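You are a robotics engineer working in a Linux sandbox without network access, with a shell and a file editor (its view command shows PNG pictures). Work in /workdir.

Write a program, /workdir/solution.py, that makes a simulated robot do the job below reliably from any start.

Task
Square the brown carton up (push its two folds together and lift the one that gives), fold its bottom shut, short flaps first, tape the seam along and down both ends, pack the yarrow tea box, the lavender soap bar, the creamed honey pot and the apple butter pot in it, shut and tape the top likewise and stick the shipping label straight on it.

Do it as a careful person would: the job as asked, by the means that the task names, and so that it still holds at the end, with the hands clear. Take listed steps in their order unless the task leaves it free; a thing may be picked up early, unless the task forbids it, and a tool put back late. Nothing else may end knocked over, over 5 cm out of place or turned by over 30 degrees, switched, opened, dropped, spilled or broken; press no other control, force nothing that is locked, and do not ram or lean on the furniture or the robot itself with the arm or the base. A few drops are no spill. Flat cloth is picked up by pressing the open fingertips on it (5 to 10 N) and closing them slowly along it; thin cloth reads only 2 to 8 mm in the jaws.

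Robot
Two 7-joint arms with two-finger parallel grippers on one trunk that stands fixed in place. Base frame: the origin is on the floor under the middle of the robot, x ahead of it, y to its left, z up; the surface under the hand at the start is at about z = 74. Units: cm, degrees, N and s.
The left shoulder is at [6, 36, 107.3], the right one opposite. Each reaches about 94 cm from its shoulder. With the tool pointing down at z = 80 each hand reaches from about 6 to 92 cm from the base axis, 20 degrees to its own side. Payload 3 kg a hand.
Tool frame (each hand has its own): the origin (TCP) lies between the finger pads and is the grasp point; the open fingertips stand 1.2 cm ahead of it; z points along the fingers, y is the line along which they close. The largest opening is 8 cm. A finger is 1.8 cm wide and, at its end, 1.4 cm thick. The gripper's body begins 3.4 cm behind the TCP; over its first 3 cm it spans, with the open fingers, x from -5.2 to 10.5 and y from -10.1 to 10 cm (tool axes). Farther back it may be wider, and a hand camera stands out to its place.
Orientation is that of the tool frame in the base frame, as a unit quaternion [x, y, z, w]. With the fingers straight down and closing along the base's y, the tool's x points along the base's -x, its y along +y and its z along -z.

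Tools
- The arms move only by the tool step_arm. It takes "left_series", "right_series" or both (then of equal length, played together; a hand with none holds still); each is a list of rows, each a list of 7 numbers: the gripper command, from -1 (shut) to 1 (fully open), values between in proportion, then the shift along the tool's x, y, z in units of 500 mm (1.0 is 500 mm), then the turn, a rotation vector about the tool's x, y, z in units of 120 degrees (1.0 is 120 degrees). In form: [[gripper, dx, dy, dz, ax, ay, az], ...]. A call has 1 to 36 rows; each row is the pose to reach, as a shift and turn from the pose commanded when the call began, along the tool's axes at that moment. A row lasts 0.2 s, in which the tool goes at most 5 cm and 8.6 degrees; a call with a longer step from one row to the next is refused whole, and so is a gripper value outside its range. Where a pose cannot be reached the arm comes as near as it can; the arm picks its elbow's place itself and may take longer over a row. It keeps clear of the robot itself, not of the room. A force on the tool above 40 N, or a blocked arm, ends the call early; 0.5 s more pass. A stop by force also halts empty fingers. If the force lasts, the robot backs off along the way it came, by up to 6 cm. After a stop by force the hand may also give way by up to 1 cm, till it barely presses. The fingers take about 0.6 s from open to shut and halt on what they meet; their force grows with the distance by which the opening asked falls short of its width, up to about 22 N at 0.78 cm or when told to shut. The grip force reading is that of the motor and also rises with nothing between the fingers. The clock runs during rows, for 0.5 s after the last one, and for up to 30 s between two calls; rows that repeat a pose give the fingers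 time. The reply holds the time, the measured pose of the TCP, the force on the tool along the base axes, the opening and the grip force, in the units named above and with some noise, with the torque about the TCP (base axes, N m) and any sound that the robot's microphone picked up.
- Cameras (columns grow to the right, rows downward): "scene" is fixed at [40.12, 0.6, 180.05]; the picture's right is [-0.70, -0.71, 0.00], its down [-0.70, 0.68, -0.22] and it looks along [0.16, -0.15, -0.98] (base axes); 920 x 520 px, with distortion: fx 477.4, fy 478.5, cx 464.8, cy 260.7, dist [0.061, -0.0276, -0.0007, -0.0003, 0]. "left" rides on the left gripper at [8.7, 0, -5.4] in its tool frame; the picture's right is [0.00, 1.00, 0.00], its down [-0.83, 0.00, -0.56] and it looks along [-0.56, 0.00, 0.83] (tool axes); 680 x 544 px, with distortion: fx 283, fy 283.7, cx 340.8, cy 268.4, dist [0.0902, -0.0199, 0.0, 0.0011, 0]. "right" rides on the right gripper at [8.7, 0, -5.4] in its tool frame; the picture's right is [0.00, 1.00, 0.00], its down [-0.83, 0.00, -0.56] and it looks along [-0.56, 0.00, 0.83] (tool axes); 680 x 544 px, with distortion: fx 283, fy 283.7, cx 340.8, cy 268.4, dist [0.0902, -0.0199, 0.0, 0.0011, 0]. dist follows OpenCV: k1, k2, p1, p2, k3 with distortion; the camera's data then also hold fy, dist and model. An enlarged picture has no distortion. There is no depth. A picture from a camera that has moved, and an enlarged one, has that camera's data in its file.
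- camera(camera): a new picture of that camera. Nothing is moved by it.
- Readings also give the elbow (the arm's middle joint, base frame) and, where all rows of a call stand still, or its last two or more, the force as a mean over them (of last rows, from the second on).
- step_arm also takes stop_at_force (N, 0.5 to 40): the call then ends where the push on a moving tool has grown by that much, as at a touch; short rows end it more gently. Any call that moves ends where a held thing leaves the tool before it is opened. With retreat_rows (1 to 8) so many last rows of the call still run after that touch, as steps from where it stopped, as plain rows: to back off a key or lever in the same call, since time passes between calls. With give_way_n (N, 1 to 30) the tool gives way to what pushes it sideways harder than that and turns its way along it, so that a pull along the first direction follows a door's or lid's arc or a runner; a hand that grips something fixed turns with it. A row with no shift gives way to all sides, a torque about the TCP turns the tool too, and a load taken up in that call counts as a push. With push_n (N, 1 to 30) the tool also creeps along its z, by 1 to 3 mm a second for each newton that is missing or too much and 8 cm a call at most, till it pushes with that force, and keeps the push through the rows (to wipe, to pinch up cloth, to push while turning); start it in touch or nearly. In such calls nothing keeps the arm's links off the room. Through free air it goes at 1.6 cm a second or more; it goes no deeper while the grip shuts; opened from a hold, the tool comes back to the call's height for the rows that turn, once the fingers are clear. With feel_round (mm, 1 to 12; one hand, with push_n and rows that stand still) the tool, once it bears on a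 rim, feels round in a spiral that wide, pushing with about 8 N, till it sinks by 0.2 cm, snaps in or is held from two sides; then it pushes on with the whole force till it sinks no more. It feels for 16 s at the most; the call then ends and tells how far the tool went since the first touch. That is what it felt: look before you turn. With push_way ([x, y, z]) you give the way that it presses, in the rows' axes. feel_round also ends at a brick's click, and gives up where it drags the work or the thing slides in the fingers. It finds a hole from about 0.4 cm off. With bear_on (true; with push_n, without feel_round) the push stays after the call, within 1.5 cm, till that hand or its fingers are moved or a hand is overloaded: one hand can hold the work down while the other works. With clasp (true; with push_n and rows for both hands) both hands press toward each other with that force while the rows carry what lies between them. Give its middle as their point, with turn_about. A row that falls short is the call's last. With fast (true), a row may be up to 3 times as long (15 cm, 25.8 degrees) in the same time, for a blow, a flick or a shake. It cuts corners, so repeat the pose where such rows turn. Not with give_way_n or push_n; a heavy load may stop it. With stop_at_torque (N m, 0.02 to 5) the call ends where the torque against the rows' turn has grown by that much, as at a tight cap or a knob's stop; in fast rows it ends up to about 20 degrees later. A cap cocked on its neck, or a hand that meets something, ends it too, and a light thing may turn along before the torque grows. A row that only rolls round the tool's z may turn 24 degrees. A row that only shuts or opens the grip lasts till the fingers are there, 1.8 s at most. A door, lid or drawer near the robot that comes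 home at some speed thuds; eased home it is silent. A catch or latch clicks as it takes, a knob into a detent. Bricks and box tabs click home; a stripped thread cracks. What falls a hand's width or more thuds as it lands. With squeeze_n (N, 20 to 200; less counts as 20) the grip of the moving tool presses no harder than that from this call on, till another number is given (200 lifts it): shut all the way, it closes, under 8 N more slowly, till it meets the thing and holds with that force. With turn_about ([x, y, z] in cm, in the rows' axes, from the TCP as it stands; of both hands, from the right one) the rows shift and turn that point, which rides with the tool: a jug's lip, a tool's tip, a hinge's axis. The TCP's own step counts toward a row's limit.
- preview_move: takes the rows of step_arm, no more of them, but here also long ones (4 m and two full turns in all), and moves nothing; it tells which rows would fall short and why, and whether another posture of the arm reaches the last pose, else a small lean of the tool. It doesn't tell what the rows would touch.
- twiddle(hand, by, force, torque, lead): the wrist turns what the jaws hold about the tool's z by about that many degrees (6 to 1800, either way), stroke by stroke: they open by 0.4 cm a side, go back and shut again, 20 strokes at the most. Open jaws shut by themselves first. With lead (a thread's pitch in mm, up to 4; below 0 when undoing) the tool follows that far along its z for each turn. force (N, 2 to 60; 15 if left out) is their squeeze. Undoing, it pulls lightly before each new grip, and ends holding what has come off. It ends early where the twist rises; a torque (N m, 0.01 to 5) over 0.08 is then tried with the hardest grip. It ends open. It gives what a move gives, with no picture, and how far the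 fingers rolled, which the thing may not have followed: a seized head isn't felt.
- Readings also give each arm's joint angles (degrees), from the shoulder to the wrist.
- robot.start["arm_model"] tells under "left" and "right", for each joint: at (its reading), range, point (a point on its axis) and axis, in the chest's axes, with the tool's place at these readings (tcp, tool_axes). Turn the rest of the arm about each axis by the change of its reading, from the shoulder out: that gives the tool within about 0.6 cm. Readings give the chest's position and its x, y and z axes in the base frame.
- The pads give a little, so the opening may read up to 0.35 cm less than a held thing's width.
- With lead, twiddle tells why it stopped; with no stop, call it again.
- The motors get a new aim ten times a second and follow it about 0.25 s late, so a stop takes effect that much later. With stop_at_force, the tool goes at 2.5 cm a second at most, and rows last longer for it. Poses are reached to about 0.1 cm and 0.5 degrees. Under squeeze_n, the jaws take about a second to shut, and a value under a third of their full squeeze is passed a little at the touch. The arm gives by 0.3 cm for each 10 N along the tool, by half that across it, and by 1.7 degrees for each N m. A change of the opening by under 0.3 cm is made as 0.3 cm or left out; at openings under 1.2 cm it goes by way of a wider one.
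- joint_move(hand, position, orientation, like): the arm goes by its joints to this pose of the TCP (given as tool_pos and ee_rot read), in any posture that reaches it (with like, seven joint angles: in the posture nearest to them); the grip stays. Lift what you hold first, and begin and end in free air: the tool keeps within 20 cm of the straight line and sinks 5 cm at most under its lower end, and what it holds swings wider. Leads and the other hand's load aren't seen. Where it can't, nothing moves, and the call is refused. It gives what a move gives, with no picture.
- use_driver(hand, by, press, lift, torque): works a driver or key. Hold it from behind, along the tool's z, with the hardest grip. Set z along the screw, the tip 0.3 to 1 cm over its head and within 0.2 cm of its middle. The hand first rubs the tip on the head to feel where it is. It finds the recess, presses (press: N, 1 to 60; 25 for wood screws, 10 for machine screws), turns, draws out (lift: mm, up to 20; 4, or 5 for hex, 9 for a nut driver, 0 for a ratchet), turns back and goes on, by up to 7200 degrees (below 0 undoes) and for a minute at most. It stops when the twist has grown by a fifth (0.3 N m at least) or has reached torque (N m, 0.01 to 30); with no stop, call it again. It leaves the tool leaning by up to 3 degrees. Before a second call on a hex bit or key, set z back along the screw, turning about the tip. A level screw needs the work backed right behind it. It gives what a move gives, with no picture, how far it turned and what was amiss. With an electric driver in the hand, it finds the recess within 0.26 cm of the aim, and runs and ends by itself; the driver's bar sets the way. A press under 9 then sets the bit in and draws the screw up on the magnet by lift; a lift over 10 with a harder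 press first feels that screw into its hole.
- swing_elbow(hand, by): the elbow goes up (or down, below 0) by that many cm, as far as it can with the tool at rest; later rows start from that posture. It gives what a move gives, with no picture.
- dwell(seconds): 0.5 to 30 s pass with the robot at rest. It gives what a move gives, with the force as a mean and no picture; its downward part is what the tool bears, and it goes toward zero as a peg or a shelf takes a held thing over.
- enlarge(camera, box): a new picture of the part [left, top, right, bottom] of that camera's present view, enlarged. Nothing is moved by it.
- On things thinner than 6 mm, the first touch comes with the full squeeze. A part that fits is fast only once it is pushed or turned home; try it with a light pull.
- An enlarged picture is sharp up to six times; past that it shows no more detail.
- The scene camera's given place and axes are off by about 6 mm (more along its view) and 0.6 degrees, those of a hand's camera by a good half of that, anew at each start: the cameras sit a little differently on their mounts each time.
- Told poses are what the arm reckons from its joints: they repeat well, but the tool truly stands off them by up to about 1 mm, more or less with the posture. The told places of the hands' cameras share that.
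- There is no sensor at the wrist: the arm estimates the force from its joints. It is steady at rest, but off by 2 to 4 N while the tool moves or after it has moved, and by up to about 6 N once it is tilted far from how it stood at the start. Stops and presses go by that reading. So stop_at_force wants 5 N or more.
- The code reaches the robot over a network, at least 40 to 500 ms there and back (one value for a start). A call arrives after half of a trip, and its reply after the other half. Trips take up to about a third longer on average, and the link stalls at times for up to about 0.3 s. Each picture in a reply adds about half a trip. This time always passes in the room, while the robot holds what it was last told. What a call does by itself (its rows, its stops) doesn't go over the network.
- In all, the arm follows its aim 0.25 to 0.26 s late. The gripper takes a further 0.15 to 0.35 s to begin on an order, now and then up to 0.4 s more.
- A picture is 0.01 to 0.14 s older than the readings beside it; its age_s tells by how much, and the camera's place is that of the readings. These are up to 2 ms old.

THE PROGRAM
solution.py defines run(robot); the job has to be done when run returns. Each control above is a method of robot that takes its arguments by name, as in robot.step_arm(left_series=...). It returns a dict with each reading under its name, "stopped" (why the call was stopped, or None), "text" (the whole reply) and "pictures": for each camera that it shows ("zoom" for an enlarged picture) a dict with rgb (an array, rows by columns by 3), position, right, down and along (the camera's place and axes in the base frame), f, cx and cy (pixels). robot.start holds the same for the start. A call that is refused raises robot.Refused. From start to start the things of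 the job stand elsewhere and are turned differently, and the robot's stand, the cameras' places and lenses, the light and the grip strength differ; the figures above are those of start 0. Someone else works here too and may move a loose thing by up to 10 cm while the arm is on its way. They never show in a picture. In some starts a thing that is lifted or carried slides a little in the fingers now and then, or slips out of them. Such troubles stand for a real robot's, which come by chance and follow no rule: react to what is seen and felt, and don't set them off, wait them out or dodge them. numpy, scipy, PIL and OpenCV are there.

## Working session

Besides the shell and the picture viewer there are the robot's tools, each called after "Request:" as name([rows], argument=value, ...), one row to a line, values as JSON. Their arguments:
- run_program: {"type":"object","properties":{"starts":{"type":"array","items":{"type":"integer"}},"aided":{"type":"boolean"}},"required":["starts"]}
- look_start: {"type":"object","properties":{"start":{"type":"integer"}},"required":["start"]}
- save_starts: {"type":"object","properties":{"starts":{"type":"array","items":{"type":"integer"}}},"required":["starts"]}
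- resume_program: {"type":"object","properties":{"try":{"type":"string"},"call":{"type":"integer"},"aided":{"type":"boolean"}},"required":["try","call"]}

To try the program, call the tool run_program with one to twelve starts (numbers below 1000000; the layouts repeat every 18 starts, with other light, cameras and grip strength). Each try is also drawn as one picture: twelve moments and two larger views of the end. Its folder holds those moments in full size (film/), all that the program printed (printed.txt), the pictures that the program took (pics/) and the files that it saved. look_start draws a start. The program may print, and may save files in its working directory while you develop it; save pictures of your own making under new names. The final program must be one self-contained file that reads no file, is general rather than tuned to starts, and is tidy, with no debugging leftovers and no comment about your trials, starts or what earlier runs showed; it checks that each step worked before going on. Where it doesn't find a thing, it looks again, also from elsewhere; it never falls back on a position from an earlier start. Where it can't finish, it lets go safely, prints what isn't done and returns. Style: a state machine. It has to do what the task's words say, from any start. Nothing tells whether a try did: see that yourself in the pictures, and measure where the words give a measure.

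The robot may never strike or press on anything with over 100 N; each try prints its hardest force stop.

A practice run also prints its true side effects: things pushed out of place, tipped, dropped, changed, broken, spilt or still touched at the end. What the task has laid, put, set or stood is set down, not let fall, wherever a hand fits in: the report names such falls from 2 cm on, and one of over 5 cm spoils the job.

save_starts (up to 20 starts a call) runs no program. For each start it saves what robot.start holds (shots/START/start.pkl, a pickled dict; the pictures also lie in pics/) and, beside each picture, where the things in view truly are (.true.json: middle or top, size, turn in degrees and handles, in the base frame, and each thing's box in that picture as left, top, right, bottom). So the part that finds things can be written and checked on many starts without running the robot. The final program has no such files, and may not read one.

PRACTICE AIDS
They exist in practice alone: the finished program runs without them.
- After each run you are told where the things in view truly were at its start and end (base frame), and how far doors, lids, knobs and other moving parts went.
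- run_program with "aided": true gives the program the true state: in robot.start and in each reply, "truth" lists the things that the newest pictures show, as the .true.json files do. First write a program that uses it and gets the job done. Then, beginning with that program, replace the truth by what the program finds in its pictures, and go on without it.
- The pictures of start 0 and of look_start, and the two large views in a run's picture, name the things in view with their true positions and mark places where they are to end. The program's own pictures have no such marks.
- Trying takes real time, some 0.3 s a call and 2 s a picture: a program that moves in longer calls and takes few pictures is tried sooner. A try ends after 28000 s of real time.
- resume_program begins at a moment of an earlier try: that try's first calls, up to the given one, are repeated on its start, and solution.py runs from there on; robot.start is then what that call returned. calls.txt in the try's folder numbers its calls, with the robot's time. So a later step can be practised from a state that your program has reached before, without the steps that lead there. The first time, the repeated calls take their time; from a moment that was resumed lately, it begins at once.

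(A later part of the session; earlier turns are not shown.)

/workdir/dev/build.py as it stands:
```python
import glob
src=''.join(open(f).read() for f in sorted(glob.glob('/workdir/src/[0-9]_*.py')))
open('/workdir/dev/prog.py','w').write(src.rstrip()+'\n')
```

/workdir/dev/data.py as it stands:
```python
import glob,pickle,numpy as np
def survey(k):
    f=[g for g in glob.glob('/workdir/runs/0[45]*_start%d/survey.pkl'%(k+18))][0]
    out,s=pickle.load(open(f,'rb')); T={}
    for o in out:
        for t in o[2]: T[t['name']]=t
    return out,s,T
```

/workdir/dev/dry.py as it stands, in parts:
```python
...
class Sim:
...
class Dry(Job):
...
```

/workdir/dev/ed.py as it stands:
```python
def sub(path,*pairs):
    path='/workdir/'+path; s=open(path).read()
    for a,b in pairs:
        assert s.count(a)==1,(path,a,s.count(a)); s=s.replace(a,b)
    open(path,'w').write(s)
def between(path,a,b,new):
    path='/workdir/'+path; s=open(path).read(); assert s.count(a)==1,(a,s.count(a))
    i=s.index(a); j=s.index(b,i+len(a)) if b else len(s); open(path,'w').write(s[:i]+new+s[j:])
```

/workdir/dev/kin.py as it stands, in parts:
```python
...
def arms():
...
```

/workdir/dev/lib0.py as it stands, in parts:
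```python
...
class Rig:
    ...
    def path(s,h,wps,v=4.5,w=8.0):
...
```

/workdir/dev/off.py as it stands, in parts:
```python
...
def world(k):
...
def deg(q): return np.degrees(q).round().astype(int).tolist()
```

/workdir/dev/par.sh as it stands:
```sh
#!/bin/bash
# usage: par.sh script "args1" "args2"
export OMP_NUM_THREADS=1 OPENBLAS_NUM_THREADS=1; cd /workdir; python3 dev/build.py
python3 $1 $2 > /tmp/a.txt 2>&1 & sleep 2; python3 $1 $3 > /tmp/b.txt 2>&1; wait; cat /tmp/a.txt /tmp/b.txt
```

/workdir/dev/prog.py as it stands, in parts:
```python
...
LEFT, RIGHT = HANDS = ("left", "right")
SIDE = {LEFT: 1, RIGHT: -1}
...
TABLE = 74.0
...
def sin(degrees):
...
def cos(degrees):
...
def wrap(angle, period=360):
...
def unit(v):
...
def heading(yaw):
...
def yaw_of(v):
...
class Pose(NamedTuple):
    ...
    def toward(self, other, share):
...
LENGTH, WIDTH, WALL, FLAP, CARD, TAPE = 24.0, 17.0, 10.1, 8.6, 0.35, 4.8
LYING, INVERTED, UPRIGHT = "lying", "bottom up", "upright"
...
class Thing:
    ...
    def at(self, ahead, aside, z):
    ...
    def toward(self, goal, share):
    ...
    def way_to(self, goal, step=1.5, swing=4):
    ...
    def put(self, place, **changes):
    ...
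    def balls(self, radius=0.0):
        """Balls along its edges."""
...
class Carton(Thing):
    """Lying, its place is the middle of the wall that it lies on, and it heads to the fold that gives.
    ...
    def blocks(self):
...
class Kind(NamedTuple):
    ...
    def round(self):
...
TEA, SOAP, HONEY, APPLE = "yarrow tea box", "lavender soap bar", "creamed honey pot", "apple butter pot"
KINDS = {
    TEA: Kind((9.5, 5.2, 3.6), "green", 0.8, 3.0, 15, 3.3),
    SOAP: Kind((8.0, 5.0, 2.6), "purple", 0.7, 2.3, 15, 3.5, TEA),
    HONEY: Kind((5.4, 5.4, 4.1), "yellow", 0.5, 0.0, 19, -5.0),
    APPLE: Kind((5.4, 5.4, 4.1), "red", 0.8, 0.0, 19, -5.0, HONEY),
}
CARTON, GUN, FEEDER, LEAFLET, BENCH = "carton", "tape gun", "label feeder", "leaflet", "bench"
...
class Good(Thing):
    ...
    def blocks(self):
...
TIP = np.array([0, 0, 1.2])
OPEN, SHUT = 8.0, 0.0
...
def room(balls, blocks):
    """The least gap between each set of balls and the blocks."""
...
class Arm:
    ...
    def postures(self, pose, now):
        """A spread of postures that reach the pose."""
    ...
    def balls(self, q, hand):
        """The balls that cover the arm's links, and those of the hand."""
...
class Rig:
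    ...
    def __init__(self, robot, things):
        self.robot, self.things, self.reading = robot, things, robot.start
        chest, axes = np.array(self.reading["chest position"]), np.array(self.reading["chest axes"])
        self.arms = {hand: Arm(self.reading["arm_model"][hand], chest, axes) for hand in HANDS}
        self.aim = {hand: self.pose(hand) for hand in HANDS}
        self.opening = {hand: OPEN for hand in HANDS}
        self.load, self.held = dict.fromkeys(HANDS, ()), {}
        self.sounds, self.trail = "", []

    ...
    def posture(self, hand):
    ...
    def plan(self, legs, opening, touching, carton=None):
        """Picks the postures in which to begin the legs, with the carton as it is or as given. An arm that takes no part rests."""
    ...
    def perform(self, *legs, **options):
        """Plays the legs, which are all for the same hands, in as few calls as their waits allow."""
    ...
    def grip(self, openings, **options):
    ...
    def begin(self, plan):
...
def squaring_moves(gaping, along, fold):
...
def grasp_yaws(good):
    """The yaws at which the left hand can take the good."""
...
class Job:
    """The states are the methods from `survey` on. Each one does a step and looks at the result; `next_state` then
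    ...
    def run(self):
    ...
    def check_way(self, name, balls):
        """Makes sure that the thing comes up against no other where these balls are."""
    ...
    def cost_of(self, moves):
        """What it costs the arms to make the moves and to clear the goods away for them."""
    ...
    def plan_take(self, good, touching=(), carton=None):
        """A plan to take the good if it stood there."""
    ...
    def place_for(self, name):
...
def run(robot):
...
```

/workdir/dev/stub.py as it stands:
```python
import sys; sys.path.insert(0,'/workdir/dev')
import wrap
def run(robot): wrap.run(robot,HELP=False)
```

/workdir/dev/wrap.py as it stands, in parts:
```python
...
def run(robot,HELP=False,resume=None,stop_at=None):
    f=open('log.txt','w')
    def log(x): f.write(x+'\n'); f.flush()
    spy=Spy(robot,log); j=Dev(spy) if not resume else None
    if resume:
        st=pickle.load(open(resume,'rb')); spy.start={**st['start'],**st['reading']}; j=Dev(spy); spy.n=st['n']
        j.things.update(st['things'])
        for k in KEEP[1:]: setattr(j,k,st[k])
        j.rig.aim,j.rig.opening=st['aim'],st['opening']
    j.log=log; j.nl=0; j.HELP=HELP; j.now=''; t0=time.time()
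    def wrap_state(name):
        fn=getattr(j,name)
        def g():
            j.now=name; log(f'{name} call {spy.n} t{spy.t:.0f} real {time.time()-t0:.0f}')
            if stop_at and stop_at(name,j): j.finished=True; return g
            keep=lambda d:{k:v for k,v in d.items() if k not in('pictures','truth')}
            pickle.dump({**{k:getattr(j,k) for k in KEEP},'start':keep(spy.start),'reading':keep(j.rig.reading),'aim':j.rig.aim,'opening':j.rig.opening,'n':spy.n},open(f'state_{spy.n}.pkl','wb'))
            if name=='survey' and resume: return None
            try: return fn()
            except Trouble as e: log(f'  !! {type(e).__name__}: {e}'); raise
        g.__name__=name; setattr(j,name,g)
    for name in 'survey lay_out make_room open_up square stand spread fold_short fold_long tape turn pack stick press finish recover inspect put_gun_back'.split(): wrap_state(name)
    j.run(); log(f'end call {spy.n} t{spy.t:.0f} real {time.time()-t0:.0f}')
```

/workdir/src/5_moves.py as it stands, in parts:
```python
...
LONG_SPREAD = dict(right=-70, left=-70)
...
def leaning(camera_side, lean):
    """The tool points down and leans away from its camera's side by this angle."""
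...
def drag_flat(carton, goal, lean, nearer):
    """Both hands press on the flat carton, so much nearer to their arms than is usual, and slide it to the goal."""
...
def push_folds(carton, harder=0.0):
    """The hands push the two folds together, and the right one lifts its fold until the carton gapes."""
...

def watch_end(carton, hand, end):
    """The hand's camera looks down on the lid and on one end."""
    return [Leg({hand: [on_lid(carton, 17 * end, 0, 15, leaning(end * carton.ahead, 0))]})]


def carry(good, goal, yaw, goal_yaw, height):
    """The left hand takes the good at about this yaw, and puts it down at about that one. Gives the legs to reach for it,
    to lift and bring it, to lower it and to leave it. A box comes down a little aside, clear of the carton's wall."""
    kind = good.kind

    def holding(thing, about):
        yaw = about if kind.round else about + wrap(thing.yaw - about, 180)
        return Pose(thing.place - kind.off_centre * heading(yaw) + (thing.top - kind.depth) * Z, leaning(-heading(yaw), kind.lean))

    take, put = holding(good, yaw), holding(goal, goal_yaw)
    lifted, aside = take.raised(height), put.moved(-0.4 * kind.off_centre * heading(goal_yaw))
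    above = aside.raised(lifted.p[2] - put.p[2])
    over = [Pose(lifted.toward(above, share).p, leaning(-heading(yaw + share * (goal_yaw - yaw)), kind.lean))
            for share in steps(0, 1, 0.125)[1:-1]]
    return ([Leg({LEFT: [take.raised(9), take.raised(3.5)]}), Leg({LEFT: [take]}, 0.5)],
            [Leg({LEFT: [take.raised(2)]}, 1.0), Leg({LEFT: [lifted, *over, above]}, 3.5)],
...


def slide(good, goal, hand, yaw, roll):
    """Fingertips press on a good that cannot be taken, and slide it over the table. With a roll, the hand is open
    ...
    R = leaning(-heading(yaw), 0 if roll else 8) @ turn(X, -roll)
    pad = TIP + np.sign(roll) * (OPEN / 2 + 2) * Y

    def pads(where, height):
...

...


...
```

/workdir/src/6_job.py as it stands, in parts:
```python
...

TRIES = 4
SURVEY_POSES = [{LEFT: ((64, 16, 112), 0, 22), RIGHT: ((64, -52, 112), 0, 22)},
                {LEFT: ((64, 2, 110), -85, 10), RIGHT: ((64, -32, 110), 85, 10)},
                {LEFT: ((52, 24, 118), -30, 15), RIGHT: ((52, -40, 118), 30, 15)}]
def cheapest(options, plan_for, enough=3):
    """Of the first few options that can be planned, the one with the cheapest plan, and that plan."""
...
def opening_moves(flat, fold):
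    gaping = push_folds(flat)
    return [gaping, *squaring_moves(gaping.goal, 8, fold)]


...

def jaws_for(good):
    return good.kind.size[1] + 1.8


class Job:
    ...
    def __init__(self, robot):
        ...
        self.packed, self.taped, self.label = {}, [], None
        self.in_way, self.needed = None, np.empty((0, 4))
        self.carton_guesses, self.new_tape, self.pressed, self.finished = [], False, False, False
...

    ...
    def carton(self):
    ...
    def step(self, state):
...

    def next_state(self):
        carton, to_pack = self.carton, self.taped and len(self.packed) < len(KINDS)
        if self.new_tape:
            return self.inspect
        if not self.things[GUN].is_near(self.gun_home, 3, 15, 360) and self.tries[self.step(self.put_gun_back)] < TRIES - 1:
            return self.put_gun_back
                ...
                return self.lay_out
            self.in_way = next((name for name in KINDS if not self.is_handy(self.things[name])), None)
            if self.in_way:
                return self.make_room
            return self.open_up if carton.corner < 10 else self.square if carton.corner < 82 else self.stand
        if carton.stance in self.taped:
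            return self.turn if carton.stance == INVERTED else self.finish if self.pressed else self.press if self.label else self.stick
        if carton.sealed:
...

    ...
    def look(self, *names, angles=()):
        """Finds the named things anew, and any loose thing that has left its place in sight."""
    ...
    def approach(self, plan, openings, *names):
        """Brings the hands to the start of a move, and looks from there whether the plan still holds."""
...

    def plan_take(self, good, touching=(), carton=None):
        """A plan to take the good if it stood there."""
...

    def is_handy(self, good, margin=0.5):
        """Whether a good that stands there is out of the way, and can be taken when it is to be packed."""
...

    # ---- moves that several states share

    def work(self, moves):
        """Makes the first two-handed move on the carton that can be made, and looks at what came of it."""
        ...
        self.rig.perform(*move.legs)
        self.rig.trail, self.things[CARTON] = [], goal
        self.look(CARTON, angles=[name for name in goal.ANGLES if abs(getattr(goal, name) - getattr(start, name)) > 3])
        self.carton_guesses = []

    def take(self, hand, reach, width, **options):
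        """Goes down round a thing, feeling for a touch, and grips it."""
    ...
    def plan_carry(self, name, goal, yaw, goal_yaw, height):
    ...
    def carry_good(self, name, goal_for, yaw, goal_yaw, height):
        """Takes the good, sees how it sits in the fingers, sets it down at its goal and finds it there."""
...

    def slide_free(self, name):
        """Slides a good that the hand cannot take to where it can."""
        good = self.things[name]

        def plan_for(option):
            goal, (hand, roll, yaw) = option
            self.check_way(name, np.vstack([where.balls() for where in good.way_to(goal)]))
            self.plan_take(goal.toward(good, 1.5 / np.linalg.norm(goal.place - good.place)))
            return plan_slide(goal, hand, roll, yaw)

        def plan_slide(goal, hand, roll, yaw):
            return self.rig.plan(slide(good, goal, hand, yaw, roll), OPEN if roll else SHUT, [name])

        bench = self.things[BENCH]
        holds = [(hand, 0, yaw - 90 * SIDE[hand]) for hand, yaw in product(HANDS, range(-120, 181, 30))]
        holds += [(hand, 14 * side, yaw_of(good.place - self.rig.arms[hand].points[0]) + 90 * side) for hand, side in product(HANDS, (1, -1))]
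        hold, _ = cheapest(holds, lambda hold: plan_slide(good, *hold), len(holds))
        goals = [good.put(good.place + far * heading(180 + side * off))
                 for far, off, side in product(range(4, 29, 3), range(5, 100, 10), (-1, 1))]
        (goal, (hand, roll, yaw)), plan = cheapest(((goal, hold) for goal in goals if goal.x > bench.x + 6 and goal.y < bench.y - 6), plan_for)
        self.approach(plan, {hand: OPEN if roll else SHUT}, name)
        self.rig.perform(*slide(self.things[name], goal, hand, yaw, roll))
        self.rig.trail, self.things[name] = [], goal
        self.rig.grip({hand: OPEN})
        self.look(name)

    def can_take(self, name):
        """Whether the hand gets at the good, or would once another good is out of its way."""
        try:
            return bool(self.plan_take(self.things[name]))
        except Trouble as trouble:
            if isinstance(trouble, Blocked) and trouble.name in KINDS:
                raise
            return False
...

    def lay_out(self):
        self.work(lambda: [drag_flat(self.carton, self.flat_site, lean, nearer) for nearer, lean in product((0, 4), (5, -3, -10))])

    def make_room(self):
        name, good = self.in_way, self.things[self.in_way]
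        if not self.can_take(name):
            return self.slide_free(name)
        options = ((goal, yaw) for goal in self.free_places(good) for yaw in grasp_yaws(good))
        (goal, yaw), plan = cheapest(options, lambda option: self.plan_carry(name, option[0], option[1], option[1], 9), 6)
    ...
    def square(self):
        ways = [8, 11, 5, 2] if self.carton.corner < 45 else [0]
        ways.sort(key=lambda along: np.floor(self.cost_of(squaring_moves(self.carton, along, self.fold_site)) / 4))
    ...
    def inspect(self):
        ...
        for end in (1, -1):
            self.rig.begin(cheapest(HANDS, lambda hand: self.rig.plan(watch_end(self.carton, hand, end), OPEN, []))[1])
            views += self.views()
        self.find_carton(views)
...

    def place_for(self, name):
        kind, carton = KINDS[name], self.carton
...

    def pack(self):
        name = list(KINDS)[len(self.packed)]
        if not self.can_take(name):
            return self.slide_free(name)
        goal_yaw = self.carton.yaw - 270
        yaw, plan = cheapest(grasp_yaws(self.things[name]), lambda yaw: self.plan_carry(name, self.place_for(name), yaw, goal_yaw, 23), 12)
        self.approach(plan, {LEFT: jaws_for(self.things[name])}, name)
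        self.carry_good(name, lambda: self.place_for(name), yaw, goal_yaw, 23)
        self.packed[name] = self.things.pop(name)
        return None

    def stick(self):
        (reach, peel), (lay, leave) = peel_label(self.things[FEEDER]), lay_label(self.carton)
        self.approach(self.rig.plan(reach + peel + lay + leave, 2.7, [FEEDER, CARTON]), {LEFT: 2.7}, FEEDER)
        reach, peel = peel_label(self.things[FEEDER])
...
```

```bash
cd /workdir/dev; python3 - <<'EOF'
from ed import *
sub('src/6_job.py',('(hand, 14 * side, yaw_of(good.place - self.rig.arms[hand].points[0]) + 90 * side)','(hand, 12 * side, yaw_of(good.place - self.rig.arms[hand].points[0]) - 90 * side)'))
sub('src/5_moves.py',('''    pad = TIP + np.sign(roll) * (OPEN / 2 + 2) * Y
''','''    pad = TIP + np.sign(roll) * (OPEN / 2 * Y + 1.5 * (cos(roll) * Y + sin(roll) * Z))
'''))
EOF
python3 - <<'EOF'
import sys; sys.path.insert(0,'/workdir/dev')
from off import *
g=Good(89,-5,95,SOAP)
for roll,yaw in((12,-70),(-12,110)):
    p=slide(g,g,RIGHT,yaw,roll)[1].poses[RIGHT][0]; s=np.sign(roll)
    print(p.R[:,2].round(2),[(p.p+p.R@[0,s*y,1.2]-[89,-5,g.top]).round(2) for y in(4,5.4,-5.4)])
EOF
cd ..; time dev/par.sh dev/dry.py "15" "17"
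```

```text
[ 0.2   0.07 -0.98] [array([-1.41, -0.51, -0.3 ]), array([-0.12, -0.04, -0.01]), array([-10.05,  -3.66,  -2.25])]
[ 0.2   0.07 -0.98] [array([-1.41, -0.51, -0.3 ]), array([-0.12, -0.04, -0.01]), array([-10.05,  -3.66,  -2.25])]
15 40s calls 87 looks 7 T226 [(67, -19, -90), (62, -13, 60), (62, -13, 20)] FAIL make_room SLIDE yarr c15m43,make_room c13m17 yarr,make_room SLIDE lave !carton is in way,recover,make_room SLIDE lave !carton is in way,recover,make_room SLIDE lave !carton is in way,recover,make_room SLIDE lave !carton is in way,recover,make_room SLIDE lave !
17 58s calls 241 looks 47 T782 [(49, -19, -90), (56, -21, 60), (59, -24, 20)] OK make_room c14m20 yarr
real	1m0.596s
user	1m34.718s
sys	0m4.186s
```

```bash
cd /workdir/dev; cat > t1.py <<'EOF'
from off import *
rig,th=world(15); j=Job(rig.robot); j.things.update(th); j.things.pop(TEA); good=th[SOAP]
print(good,th[CARTON],th[HONEY])
for b in range(135,190,5):
    out=[]
    for far in range(10,30,3):
        goal=good.put(good.place+far*heading(b))
        try:
            s='way'; j.check_way(SOAP,np.vstack([w.balls() for w in good.way_to(goal)])); s='take'; j.plan_take(goal.toward(good,1.5/far))
            s='slide'; j.rig.plan(slide(good,goal,RIGHT,-70,12),OPEN,[SOAP]); out.append('OK')
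        except Trouble as e: out.append(s+':'+str(e).split()[1][:5])
    print(b,*out)
EOF
python3 t1.py
```

```text
Good(x=np.float64(89.49350002918455), y=np.float64(-5.129384885771062), yaw=np.float64(95.15118301143367), name='lavender soap bar', foot=74.0) Carton(x=np.float64(64.65420256214618), y=np.float64(-17.583482333597008), yaw=np.float64(-88.13344929869456), stance='lying', corner=np.float64(2.155899626801953), right=0.0, far=0.0, left=0.0, near=0.0, sealed=False) Good(x=np.float64(68.75382352972191), y=np.float64(6.123795340215525), yaw=np.float64(8.202524969924603e-21), name='creamed honey pot', foot=74.0)
135 take:left way:label way:label way:label way:label way:label way:label
140 take:left way:label way:label way:label way:label way:label way:label
145 take:left take:left slide:carto way:cream way:cream way:cream way:cream
150 take:left take:left slide:carto way:cream way:cream way:cream way:cream
155 way:carto way:carto way:carto way:carto way:carto way:carto way:carto
160 way:carto way:carto way:carto way:carto way:carto way:carto way:carto
165 way:carto way:carto way:carto way:carto way:carto way:carto way:carto
170 way:carto way:carto way:carto way:carto way:carto way:carto way:carto
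175 way:carto way:carto way:carto way:carto way:carto way:carto way:carto
180 way:carto way:carto way:carto way:carto way:carto way:carto way:carto
185 way:carto way:carto way:carto way:carto way:carto way:carto way:carto
```

```bash
cd /workdir/dev; python3 - <<'EOF'
from ed import *
between('src/6_job.py','    def slide_free(self, name):','    def can_take','''    def slide_free(self, name):
        """Slides a good that the left hand cannot take to where it can, or else toward that hand."""
        good, bench = self.things[name], self.things[BENCH]
        shoulder = {hand: self.rig.arms[hand].points[0] * [1, 1, 0] for hand in HANDS}

        def plan_slide(goal, hand, roll, yaw):
            return self.rig.plan(slide(good, goal, hand, yaw, roll), OPEN if roll else SHUT, [name])

        def plan_for(option):
            goal, is_last = option
            self.check_way(name, np.vstack([where.balls() for where in good.way_to(goal)]))
            if is_last:
                self.plan_take(goal.put(goal.place + 1.5 * unit(good.place - goal.place)))
            return plan_slide(goal, hand, roll, yaw)

        def distance(where):
            return np.linalg.norm(where.place - shoulder[LEFT])

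        holds = [(hand, 0, yaw - 90 * SIDE[hand]) for hand, yaw in product(HANDS, range(-120, 181, 30))]
        holds += [(hand, 12 * side, yaw_of(good.place - shoulder[hand]) - 90 * side) for hand, side in product(HANDS, (1, -1))]
        (hand, roll, yaw), _ = cheapest(holds, lambda hold: plan_slide(good, *hold), len(holds))
        goals = [good.put(good.place + far * heading(180 + side * off))
                 for far, off, side in product(range(4, 29, 3), range(5, 100, 10), (-1, 1))]
        goals = [goal for goal in goals if goal.x > bench.x + 6 and goal.y < bench.y - 6]
        nearer = sorted((goal for goal in goals if distance(goal) < distance(good) - 3), key=distance)
        (goal, _), plan = cheapest([*product(goals, [True]), *product(nearer, [False])], plan_for, 1)
        self.approach(plan, {hand: OPEN if roll else SHUT}, name)
        self.rig.perform(*slide(self.things[name], goal, hand, yaw, roll))
        self.rig.trail, self.things[name] = [], goal
        self.rig.grip({hand: OPEN})
        self.look(name)

''')
EOF
cd ..; time dev/par.sh dev/dry.py "15 2" "14 13"
```

```text
15 40s calls 87 looks 7 T226 [(67, -19, -90), (62, -13, 60), (62, -13, 20)] FAIL make_room SLIDE yarr c15m43,make_room c13m16 yarr,make_room SLIDE lave !carton is in way,recover,make_room SLIDE lave !carton is in way,recover,make_room SLIDE lave !carton is in way,recover,make_room SLIDE lave !carton is in way,recover,make_room SLIDE lave !
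2 74s calls 273 looks 57 T850 [(58, -22, -90), (57, -21, 60), (57, -21, 20)] OK make_room SLIDE lave !yarrow tea box is in way,make_room c18m50 yarr,make_room SLIDE lave c17m38,make_room SLIDE lave !yarrow tea box is in way,make_room c17m33 yarr,make_room SLIDE lave c16m41,make_room c14m18 lave
14 58s calls 259 looks 52 T821 [(63, -25, -90), (54, -21, 60), (56, -24, 20)] OK make_room c13m45 yarr,make_room SLIDE lave c12m45,make_room c17m47 appl,pack c1m10 lave
13 57s calls 247 looks 51 T796 [(54, -13, -90), (57, -21, 60), (57, -21, 20)] OK make_room SLIDE yarr c16m56,make_room c14m53 yarr,make_room SLIDE lave c15m45
real	1m56.874s
user	3m42.395s
sys	0m5.828s
```

```bash
cd /workdir/dev; python3 - <<'EOF'
from ed import *
sub('src/6_job.py',
('self.in_way, self.needed = None, np.empty((0, 4))','self.in_way, self.needed, self.put_off = None, np.empty((0, 4)), set()'),
('for name in KINDS if not self.is_handy(self.things[name])), None)','for name in KINDS if name not in self.put_off and not self.is_handy(self.things[name])), None)'),
('''            return self.make_room
        return self.next_state() if''','''            return self.make_room
        if state == self.make_room and not isinstance(trouble, (Moved, Lost)):
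            self.put_off.add(self.in_way)
        return self.next_state() if'''),
('''        self.rig.trail, self.things[CARTON] = [], goal
''','''        self.rig.trail, self.things[CARTON], self.put_off = [], goal, set()
'''))
EOF
cd ..; time dev/par.sh dev/dry.py "15" "5"
```

```text
15 38s calls 133 looks 25 T433 [(67, -19, -90), (62, -13, 60), (62, -13, 20)] FAIL make_room SLIDE yarr c15m43,make_room c13m16 yarr,make_room SLIDE lave !carton is in way,recover,make_room c17m38 crea,make_room SLIDE lave !carton is in way,recover,make_room SLIDE lave !carton is in way,recover,inspect !right arm does not reach,inspect !righ
5 35s calls 227 looks 44 T747 [(67, -19, -90), (62, -17, 60), (62, -17, 20)] OK lay_out c11m6
real	0m38.540s
user	1m11.530s
sys	0m2.176s
```

```bash
cd /workdir/dev; cat > t1.py <<'EOF'
from off import *
rig,th=world(15); j=Job(rig.robot); j.things.update(th); j.things.pop(TEA); j.things.pop(HONEY); good=th[SOAP]
fold=Carton(62,-13,60,INVERTED,90)
for fy in (-19,-22,-25):
  for fx in (63,67):
    gap=push_folds(Carton(fx,fy,-90)).goal; j.things.update({n:th[n].put((0,100)) for n in (TEA,HONEY)})
    print(fx,fy,[round(j.cost_of(squaring_moves(gap,a,fold)),1) for a in (2,5,8,11)])
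for along in (8,11):
  j.things[CARTON]=Carton(67,-19-along,-90,corner=92)
  for b in range(135,190,10):
    out=[]
    for far in range(4,24,3):
        goal=good.put(good.place+far*heading(b))
        try:
            s='way'; j.check_way(SOAP,np.vstack([w.balls() for w in good.way_to(goal)]))
            s='slide'; j.rig.plan(slide(good,goal,RIGHT,-70,12),OPEN,[SOAP]); s='take'; j.plan_take(goal.toward(good,1.5/far)); out.append('OK')
        except Trouble as e: out.append(s+':'+str(e).split()[1][:5])
    print(along,b,*out)
EOF
python3 t1.py
```

```text
63 -19 [np.float64(7.3), np.float64(12.7), inf, inf]
67 -19 [np.float64(7.1), np.float64(8.3), np.float64(13.2), np.float64(21.6)]
63 -22 [np.float64(12.7), inf, inf, inf]
67 -22 [np.float64(8.4), np.float64(13.2), np.float64(22.0), inf]
63 -25 [inf, inf, inf, inf]
67 -25 [np.float64(13.2), np.float64(22.8), inf, inf]
8 135 slide:right slide:right slide:right way:label way:label way:label way:label
8 145 slide:right slide:right slide:right slide:right slide:right slide:right slide:right
8 155 slide:right slide:right slide:right slide:right slide:right slide:right slide:right
8 165 slide:right slide:right slide:right slide:right slide:right slide:right slide:right
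8 175 slide:right slide:right slide:right slide:right slide:right slide:right slide:right
8 185 slide:right slide:right slide:carto slide:carto slide:carto slide:carto slide:carto
11 135 slide:right slide:right slide:right way:label way:label way:label way:label
11 145 slide:right slide:right slide:right slide:right slide:right slide:right slide:right
11 155 slide:right slide:right slide:right slide:right slide:right slide:right slide:right
11 165 slide:right slide:right slide:right slide:right slide:right slide:right slide:right
11 175 slide:right slide:right slide:right slide:right slide:right slide:right slide:right
11 185 slide:right slide:right slide:right slide:right slide:right slide:right slide:right
```

```bash
cd /workdir/dev; cat > t1.py <<'EOF'
from off import *
rig,th=world(15); good=th[SOAP]; arm=rig.arms[RIGHT]; print(np.degrees(arm.low).round(),np.degrees(arm.high).round(),rig.robot.start['arm_model']['right']['range'][3])
sh=arm.points[0]*[1,1,0]; b=yaw_of(good.place-sh); print(b,np.linalg.norm(good.place-sh))
for low in (40,30):
  arm.low[3]=np.radians(low)
  for roll,yaw in ((12,b-90),(-12,b+90),(15,b-90),(-15,b+90),(0,b),(0,b+180)):
    for d in np.arange(93,78,-.5):
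        g=good.put(sh+d*heading(b)); P=slide(g,g,RIGHT,yaw,roll)[1].poses[RIGHT][0]
        q=arm.postures(P,rig.posture(RIGHT))
        if len(q): print(low,roll,round(yaw),d,deg(q[0]),len(q)); break
EOF
python3 t1.py
```

```text
[-164.  -99. -164.   40. -164.  -33. -209.] [164.  99. 164. 174. 164. 179. 119.] [6.0, 174.0]
20.276018389666753 89.02736385632795
40 12 -70 88.5 [21, 75, -1, 45, 1, 47, 90] 9
40 -12 110 88.5 [12, 77, 18, 45, -22, 49, -83] 6
40 15 -70 89.5 [21, 77, -2, 43, 3, 45, 89] 3
40 -15 110 89.5 [12, 79, 19, 42, -23, 46, -83] 4
40 0 200 82.0 [26, 74, -11, 45, 13, 54, -184] 6
30 12 -70 89.0 [21, 78, -1, 40, 1, 50, 90] 13
30 -12 110 89.0 [13, 80, 18, 39, -21, 52, -84] 6
30 15 -70 90.0 [21, 81, -2, 36, 3, 48, 89] 7
30 -15 110 90.0 [13, 82, 19, 35, -23, 50, -84] 7
30 0 200 82.5 [25, 78, -11, 39, 13, 56, -184] 10
```

```bash
cd /workdir/dev; python3 - <<'EOF'
from ed import *
sub('src/6_job.py',('(hand, 12 * side,','(hand, 14 * side,'),('squaring_moves(gaping.goal, 8, fold)','squaring_moves(gaping.goal, 6, fold)'),('ways = [8, 11, 5, 2] if','ways = [9, 6, 3] if'),
('''            self.rig.begin(cheapest(HANDS, lambda hand: self.rig.plan(watch_end(self.carton, hand, end), OPEN, []))[1])
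''','''            watches = [watch_end(self.carton, hand, end, *spot) for spot, hand in product(((17, 15), (12, 10)), HANDS)]
            self.rig.begin(cheapest(watches, lambda legs: self.rig.plan(legs, OPEN, []), 2)[1])
'''))
sub('src/5_moves.py',('1.5 * (cos(roll) * Y','1.9 * (cos(roll) * Y'),('def watch_end(carton, hand, end):','def watch_end(carton, hand, end, out, height):'),('17 * end, 0, 15,','out * end, 0, height,'))
EOF
cd ..; time dev/par.sh dev/dry.py "15 6" "5 14"
```

```text
15 46s calls 198 looks 32 T627 [(67, -19, -90), (62, -13, 60), (62, -13, 20)] FAIL make_room SLIDE yarr c15m45,make_room c13m16 yarr,make_room SLIDE lave !carton is in way,recover,make_room c17m38 crea,make_room SLIDE lave !carton is in way,recover,make_room SLIDE lave !carton is in way,recover,pack SLIDE lave !carton is in way,recover,pack 
6 42s calls 239 looks 45 T771 [(60, -19, -90), (59, -17, 60), (61, -20, 20)] OK make_room c16m26 yarr
5 37s calls 231 looks 44 T758 [(71, -16, -90), (62, -17, 60), (62, -17, 20)] OK 
14 55s calls 264 looks 52 T834 [(63, -25, -90), (54, -21, 60), (56, -24, 20)] OK make_room c13m45 yarr,make_room SLIDE lave c12m46,make_room c17m47 appl,pack c1m10 lave
real	1m34.809s
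user	2m57.217s
sys	0m3.680s
```

```bash
cd /workdir/dev; cat > t1.py <<'EOF'
from off import *
rig,th=world(15); j=Job(rig.robot); j.things.update(th); j.things.pop(TEA); j.things.pop(HONEY); good=th[SOAP]
for along in (3,6,9):
  j.things[CARTON]=Carton(67,-19-along,-90,corner=92)
  for hold in((-69.7,14),(110.3,-14)):
   for b in (145,165):
    out=[]
    for far in range(0,24,4):
        goal=good.put(good.place+far*heading(b))
        try:
            s='way'; j.check_way(SOAP,np.vstack([w.balls() for w in good.way_to(goal)]))
            s='slide'; j.rig.plan(slide(good,goal,RIGHT,*hold),OPEN,[SOAP]); s='take'; j.plan_take(goal.toward(good,1.5/max(far,1))); out.append('OK')
        except Trouble as e: out.append(s+':'+str(e).split()[1][:5])
    print(along,hold,b,*out)
EOF
python3 t1.py
```

```text
3 (-69.7, 14) 145 slide:carto slide:carto slide:carto slide:carto slide:carto slide:carto
3 (-69.7, 14) 165 slide:carto slide:carto slide:carto slide:carto slide:carto slide:carto
3 (110.3, -14) 145 slide:carto slide:carto slide:carto slide:carto slide:carto slide:carto
3 (110.3, -14) 165 slide:carto slide:carto slide:carto slide:carto slide:carto slide:carto
6 (-69.7, 14) 145 slide:carto slide:carto slide:carto slide:carto slide:carto slide:carto
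6 (-69.7, 14) 165 slide:carto slide:carto slide:carto slide:carto slide:carto slide:carto
6 (110.3, -14) 145 slide:carto slide:carto slide:carto slide:carto slide:carto slide:carto
6 (110.3, -14) 165 slide:carto slide:carto slide:carto slide:carto slide:carto slide:carto
9 (-69.7, 14) 145 slide:arms slide:arms slide:arms slide:arms slide:arms slide:arms
9 (-69.7, 14) 165 slide:arms slide:arms slide:arms slide:arms slide:arms slide:arms
9 (110.3, -14) 145 slide:arms slide:carto slide:carto slide:carto slide:carto slide:carto
9 (110.3, -14) 165 slide:arms slide:carto slide:carto slide:carto slide:carto slide:carto
```

```bash
cd /workdir/dev; python3 - <<'EOF'
from ed import *
sub('src/6_job.py',
('''        if state == self.make_room and not isinstance(trouble, (Moved, Lost)):
''','''        if state == self.make_room and not isinstance(trouble, (Moved, Lost)):
            if isinstance(trouble, Blocked) and trouble.name == CARTON and self.carton.corner < 10 and self.may_try(self.move_aside):
                return self.move_aside
'''),
(''' and self.tries[self.step(self.put_gun_back)] < TRIES - 1:''',''' and self.may_try(self.put_gun_back):'''),
('''    def next_state(self):
''','''    def may_try(self, state):
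        """Whether a step that the job can do without has tries left."""
        return self.tries[self.step(state)] < TRIES - 1

    def next_state(self):
'''),
('''    def lay_out(self):
        self.work(lambda: [drag_flat(self.carton, self.flat_site, lean, nearer) for nearer, lean in product((0, 4), (5, -3, -10))])
''','''    def lay_out(self):
        self.drag_to(self.flat_site)

    def move_aside(self):
        """The flat carton gives way to the hand that has to get at a good."""
        self.drag_to(self.carton.put(self.carton.place - 8 * Y, yaw=-90))
        return self.make_room
'''),
('''    def take(self, hand''','''    def drag_to(self, site):
        self.work(lambda: [drag_flat(self.carton, site, lean, nearer) for nearer, lean in product((0, 4), (5, -3, -10))])

    def take(self, hand'''))
sub('dev/wrap.py',("inspect put_gun_back'","inspect put_gun_back move_aside'"))
sub('dev/dry.py',('[:260]','[:400]'))
EOF
cd ..; time dev/par.sh dev/dry.py "15" "2"
```

```text
15 47s calls 202 looks 41 T643 [(67, -19, -90), (62, -13, 60), (62, -13, 20)] FAIL make_room SLIDE yarr c15m45,make_room c13m16 yarr,make_room SLIDE lave !carton is in way,move_aside c13m17 SLIDE lave c14m9,lay_out !lavender soap bar is in way,make_room c12m15 lave,make_room c17m39 crea,pack !left arm does not reach,recover,pack !left arm does not reach,recover,pack !left arm does not reach,recover,pack !left arm does not reach,recover
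2 72s calls 282 looks 57 T874 [(58, -22, -90), (57, -21, 60), (57, -21, 20)] OK make_room SLIDE lave !yarrow tea box is in way,make_room c18m50 yarr,make_room SLIDE lave c17m38,make_room SLIDE lave !yarrow tea box is in way,make_room c17m33 yarr,make_room SLIDE lave c16m41,make_room c14m18 lave
real	1m14.793s
user	1m55.343s
sys	0m4.835s
```

```bash
cd /workdir/dev; cat > t1.py <<'EOF'
import sys; sys.argv=sys.argv[:1]
from dry import *
k=15
rig,th=world(k); sim=Sim(rig.robot.start); sim.held=0; prog.survey=lambda v,m:dict(th); j=Dry(sim); j.log=['']; j.looks=0
pack=j.pack
def p():
    try: return pack()
    except Trouble:
        name=list(KINDS)[len(j.packed)]; print(name,{n:(round(t.x),round(t.y),round(t.yaw)) for n,t in j.things.items()})
        for yaw in grasp_yaws(j.things[name]):
            reach,lift,lower,leave=carry(j.things[name],j.place_for(name),yaw,j.carton.yaw-270,23); o=[]
            for legs in(reach,reach+lift[:1],reach+lift,lower,lower+leave):
                try: pl=j.rig.plan(legs,7,[name,CARTON]); o.append(f'{deg(pl.courses[LEFT][0])}' if legs is reach else f'm{pl.margin:.0f}')
                except Trouble as e: o.append(str(e)[4:14])
            print(yaw,o)
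        sys.exit()
p.__name__='pack'; j.pack=p; j.run()
EOF
python3 t1.py
```

```text
lavender soap bar {'leaflet': (94, -32, -12), 'label feeder': (84, 13, 14), 'carton': (62, -13, 60), 'bench': (52, 29, 0), 'lavender soap bar': (77, 4, 95), 'creamed honey pot': (57, 14, 0), 'apple butter pot': (64, 22, 0), 'tape gun': (76, -70, 10)}
-84.84881698856634 ['label feed', 'label feed', 'label feed', 'm28', 'm28']
95.15118301143366 ['[40, 60, -27, 65, 44, 58, 98]', 'm19', 'left arm d', 'm28', 'm28']
```

```bash
cd /workdir/dev; python3 - <<'EOF'
from ed import *
between('src/6_job.py','    def plan_take(self','    # ---- moves that several','''    def plan_take(self, good):
        """A plan to take the good if it stood there."""
        return cheapest(grasp_yaws(good), lambda yaw: self.rig.plan(carry(good, good, yaw, yaw, 9)[0], jaws_for(good), [good.name]), 1)[1]

    def is_handy(self, good):
        """Whether a good that stands there is out of the way, and can be brought to the carton when it is to be packed."""
        carton = replace(self.fold_site, stance=UPRIGHT, **LONG_SPREAD)

        def plan_for(yaw):
            reach, lift, _, _ = carry(good, place_in(carton, good.name), yaw, carton.yaw - 270, OVER_FLAPS)
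            return self.rig.plan(reach + lift, jaws_for(good), KINDS, carton)

        try:
            return room(self.keep_out, good.blocks()) > 0.5 and bool(cheapest(grasp_yaws(good), plan_for, 1))
        except Trouble:
            return False

''')
between('src/6_job.py','    def place_for(self, name):','    def stick','''    def pack(self):
        def place():
            return place_in(self.carton, name, self.packed.get(KINDS[name].rests_on))

        name, goal_yaw = list(KINDS)[len(self.packed)], self.carton.yaw - 270
        if not self.can_take(name):
            return self.slide_free(name)
        yaw, plan = cheapest(grasp_yaws(self.things[name]), lambda yaw: self.plan_carry(name, place(), yaw, goal_yaw, OVER_FLAPS), 12)
        self.approach(plan, {LEFT: jaws_for(self.things[name])}, name)
        self.carry_good(name, place, yaw, goal_yaw, OVER_FLAPS)
        self.packed[name] = self.things.pop(name)
        return None

''')
sub('src/6_job.py',('''def jaws_for(good):''','''def place_in(carton, name, under=None):
    return Good(*carton.at(0, KINDS[name].aside, 0)[:2], carton.yaw + 90, name, under.top if under else TABLE + CARD)


def jaws_for(good):'''),('TRIES = 4\n','TRIES = 4\nOVER_FLAPS = 23\n'))
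sub('src/5_moves.py',('''    over = [Pose(lifted.toward(above, share).p, leaning(''','''    bow = abs(goal_yaw - yaw) / 30 * heading(150)
    over = [Pose(lifted.toward(above, share).p + bow * sin(180 * share), leaning('''),
('''A box comes down a little aside, clear of the carton's wall."""''','''A wide turn is made nearer to the shoulder.
    A box comes down a little aside, clear of the carton's wall."""'''))
EOF
cd ..; time dev/par.sh dev/dry.py "15 0 1 2 3 4 5 6 7" "8 9 10 11 12 13 14 16 17"
```

```text
15 54s calls 291 looks 61 T910 [(67, -19, -90), (62, -13, 60), (62, -13, 20)] OK make_room SLIDE yarr c15m45,make_room c13m16 yarr,make_room SLIDE lave !carton is in way,move_aside c13m17 SLIDE lave c14m9,lay_out !lavender soap bar is in way,make_room c12m15 lave,make_room c17m39 crea,pack c1m18 lave
0 62s calls 257 looks 50 T815 [(58, -22, -90), (57, -21, 60), (59, -24, 20)] OK make_room c15m42 yarr,make_room c17m42 appl,tape c4m11
1 58s calls 245 looks 47 T790 [(54, -16, -90), (57, -21, 60), (57, -21, 20)] OK lay_out !yarrow tea box is in way,make_room c10m24 yarr,pack c1m27 yarr
2 76s calls 282 looks 57 T876 [(58, -22, -90), (57, -21, 60), (57, -21, 20)] OK make_room SLIDE lave !yarrow tea box is in way,make_room c18m50 yarr,make_room SLIDE lave c17m38,make_room SLIDE lave !yarrow tea box is in way,make_room c17m33 yarr,make_room SLIDE lave c16m41,make_room c14m18 lave
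3 78s calls 255 looks 47 T817 [(58, -19, -90), (53, -25, 60), (53, -25, 20)] OK make_room c13m45 yarr
4 45s calls 237 looks 42 T775 [(50, -10, -90), (53, -17, 60), (55, -20, 20)] OK tape c4m11,tape c4m10,stick c11m7
5 36s calls 231 looks 44 T758 [(71, -16, -90), (62, -17, 60), (62, -17, 20)] OK 
6 42s calls 239 looks 45 T771 [(60, -19, -90), (59, -17, 60), (61, -20, 20)] OK make_room c16m26 yarr
7 49s calls 249 looks 47 T801 [(63, -16, -90), (54, -21, 60), (56, -24, 20)] OK make_room c17m55 yarr
8 63s calls 249 looks 45 T801 [(58, -25, -90), (49, -29, 60), (49, -29, 20)] OK make_room c17m32 yarr
9 47s calls 236 looks 44 T774 [(63, -22, -90), (54, -21, 60), (56, -24, 20)] OK 
10 53s calls 235 looks 44 T772 [(54, -10, -90), (57, -21, 60), (57, -21, 20)] OK 
11 46s calls 236 looks 44 T774 [(59, -10, -90), (54, -21, 60), (56, -24, 20)] OK make_room SLIDE lave c16m41
12 78s calls 258 looks 50 T814 [(58, -22, -90), (53, -21, 60), (55, -24, 20)] OK make_room SLIDE yarr c15m53,make_room c16m26 yarr,make_room c17m54 appl,pack c4m11 lave
13 61s calls 257 looks 51 T823 [(58, -16, -90), (57, -21, 60), (57, -21, 20)] OK make_room SLIDE yarr c16m56,make_room c14m53 yarr,make_room SLIDE lave c15m45
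14 58s calls 266 looks 52 T841 [(63, -25, -90), (54, -21, 60), (56, -24, 20)] OK make_room c13m45 yarr,make_room SLIDE lave c12m46,make_room c17m47 appl
16 44s calls 235 looks 44 T773 [(59, -16, -90), (54, -21, 60), (56, -24, 20)] OK 
17 60s calls 250 looks 47 T807 [(49, -22, -90), (56, -21, 60), (59, -24, 20)] OK make_room c14m20 yarr
real	8m33.515s
user	16m33.923s
sys	0m8.621s
```

```bash
cd /workdir; python3 dev/build.py; cp dev/stub.py solution.py
```

```text
(no output)
```

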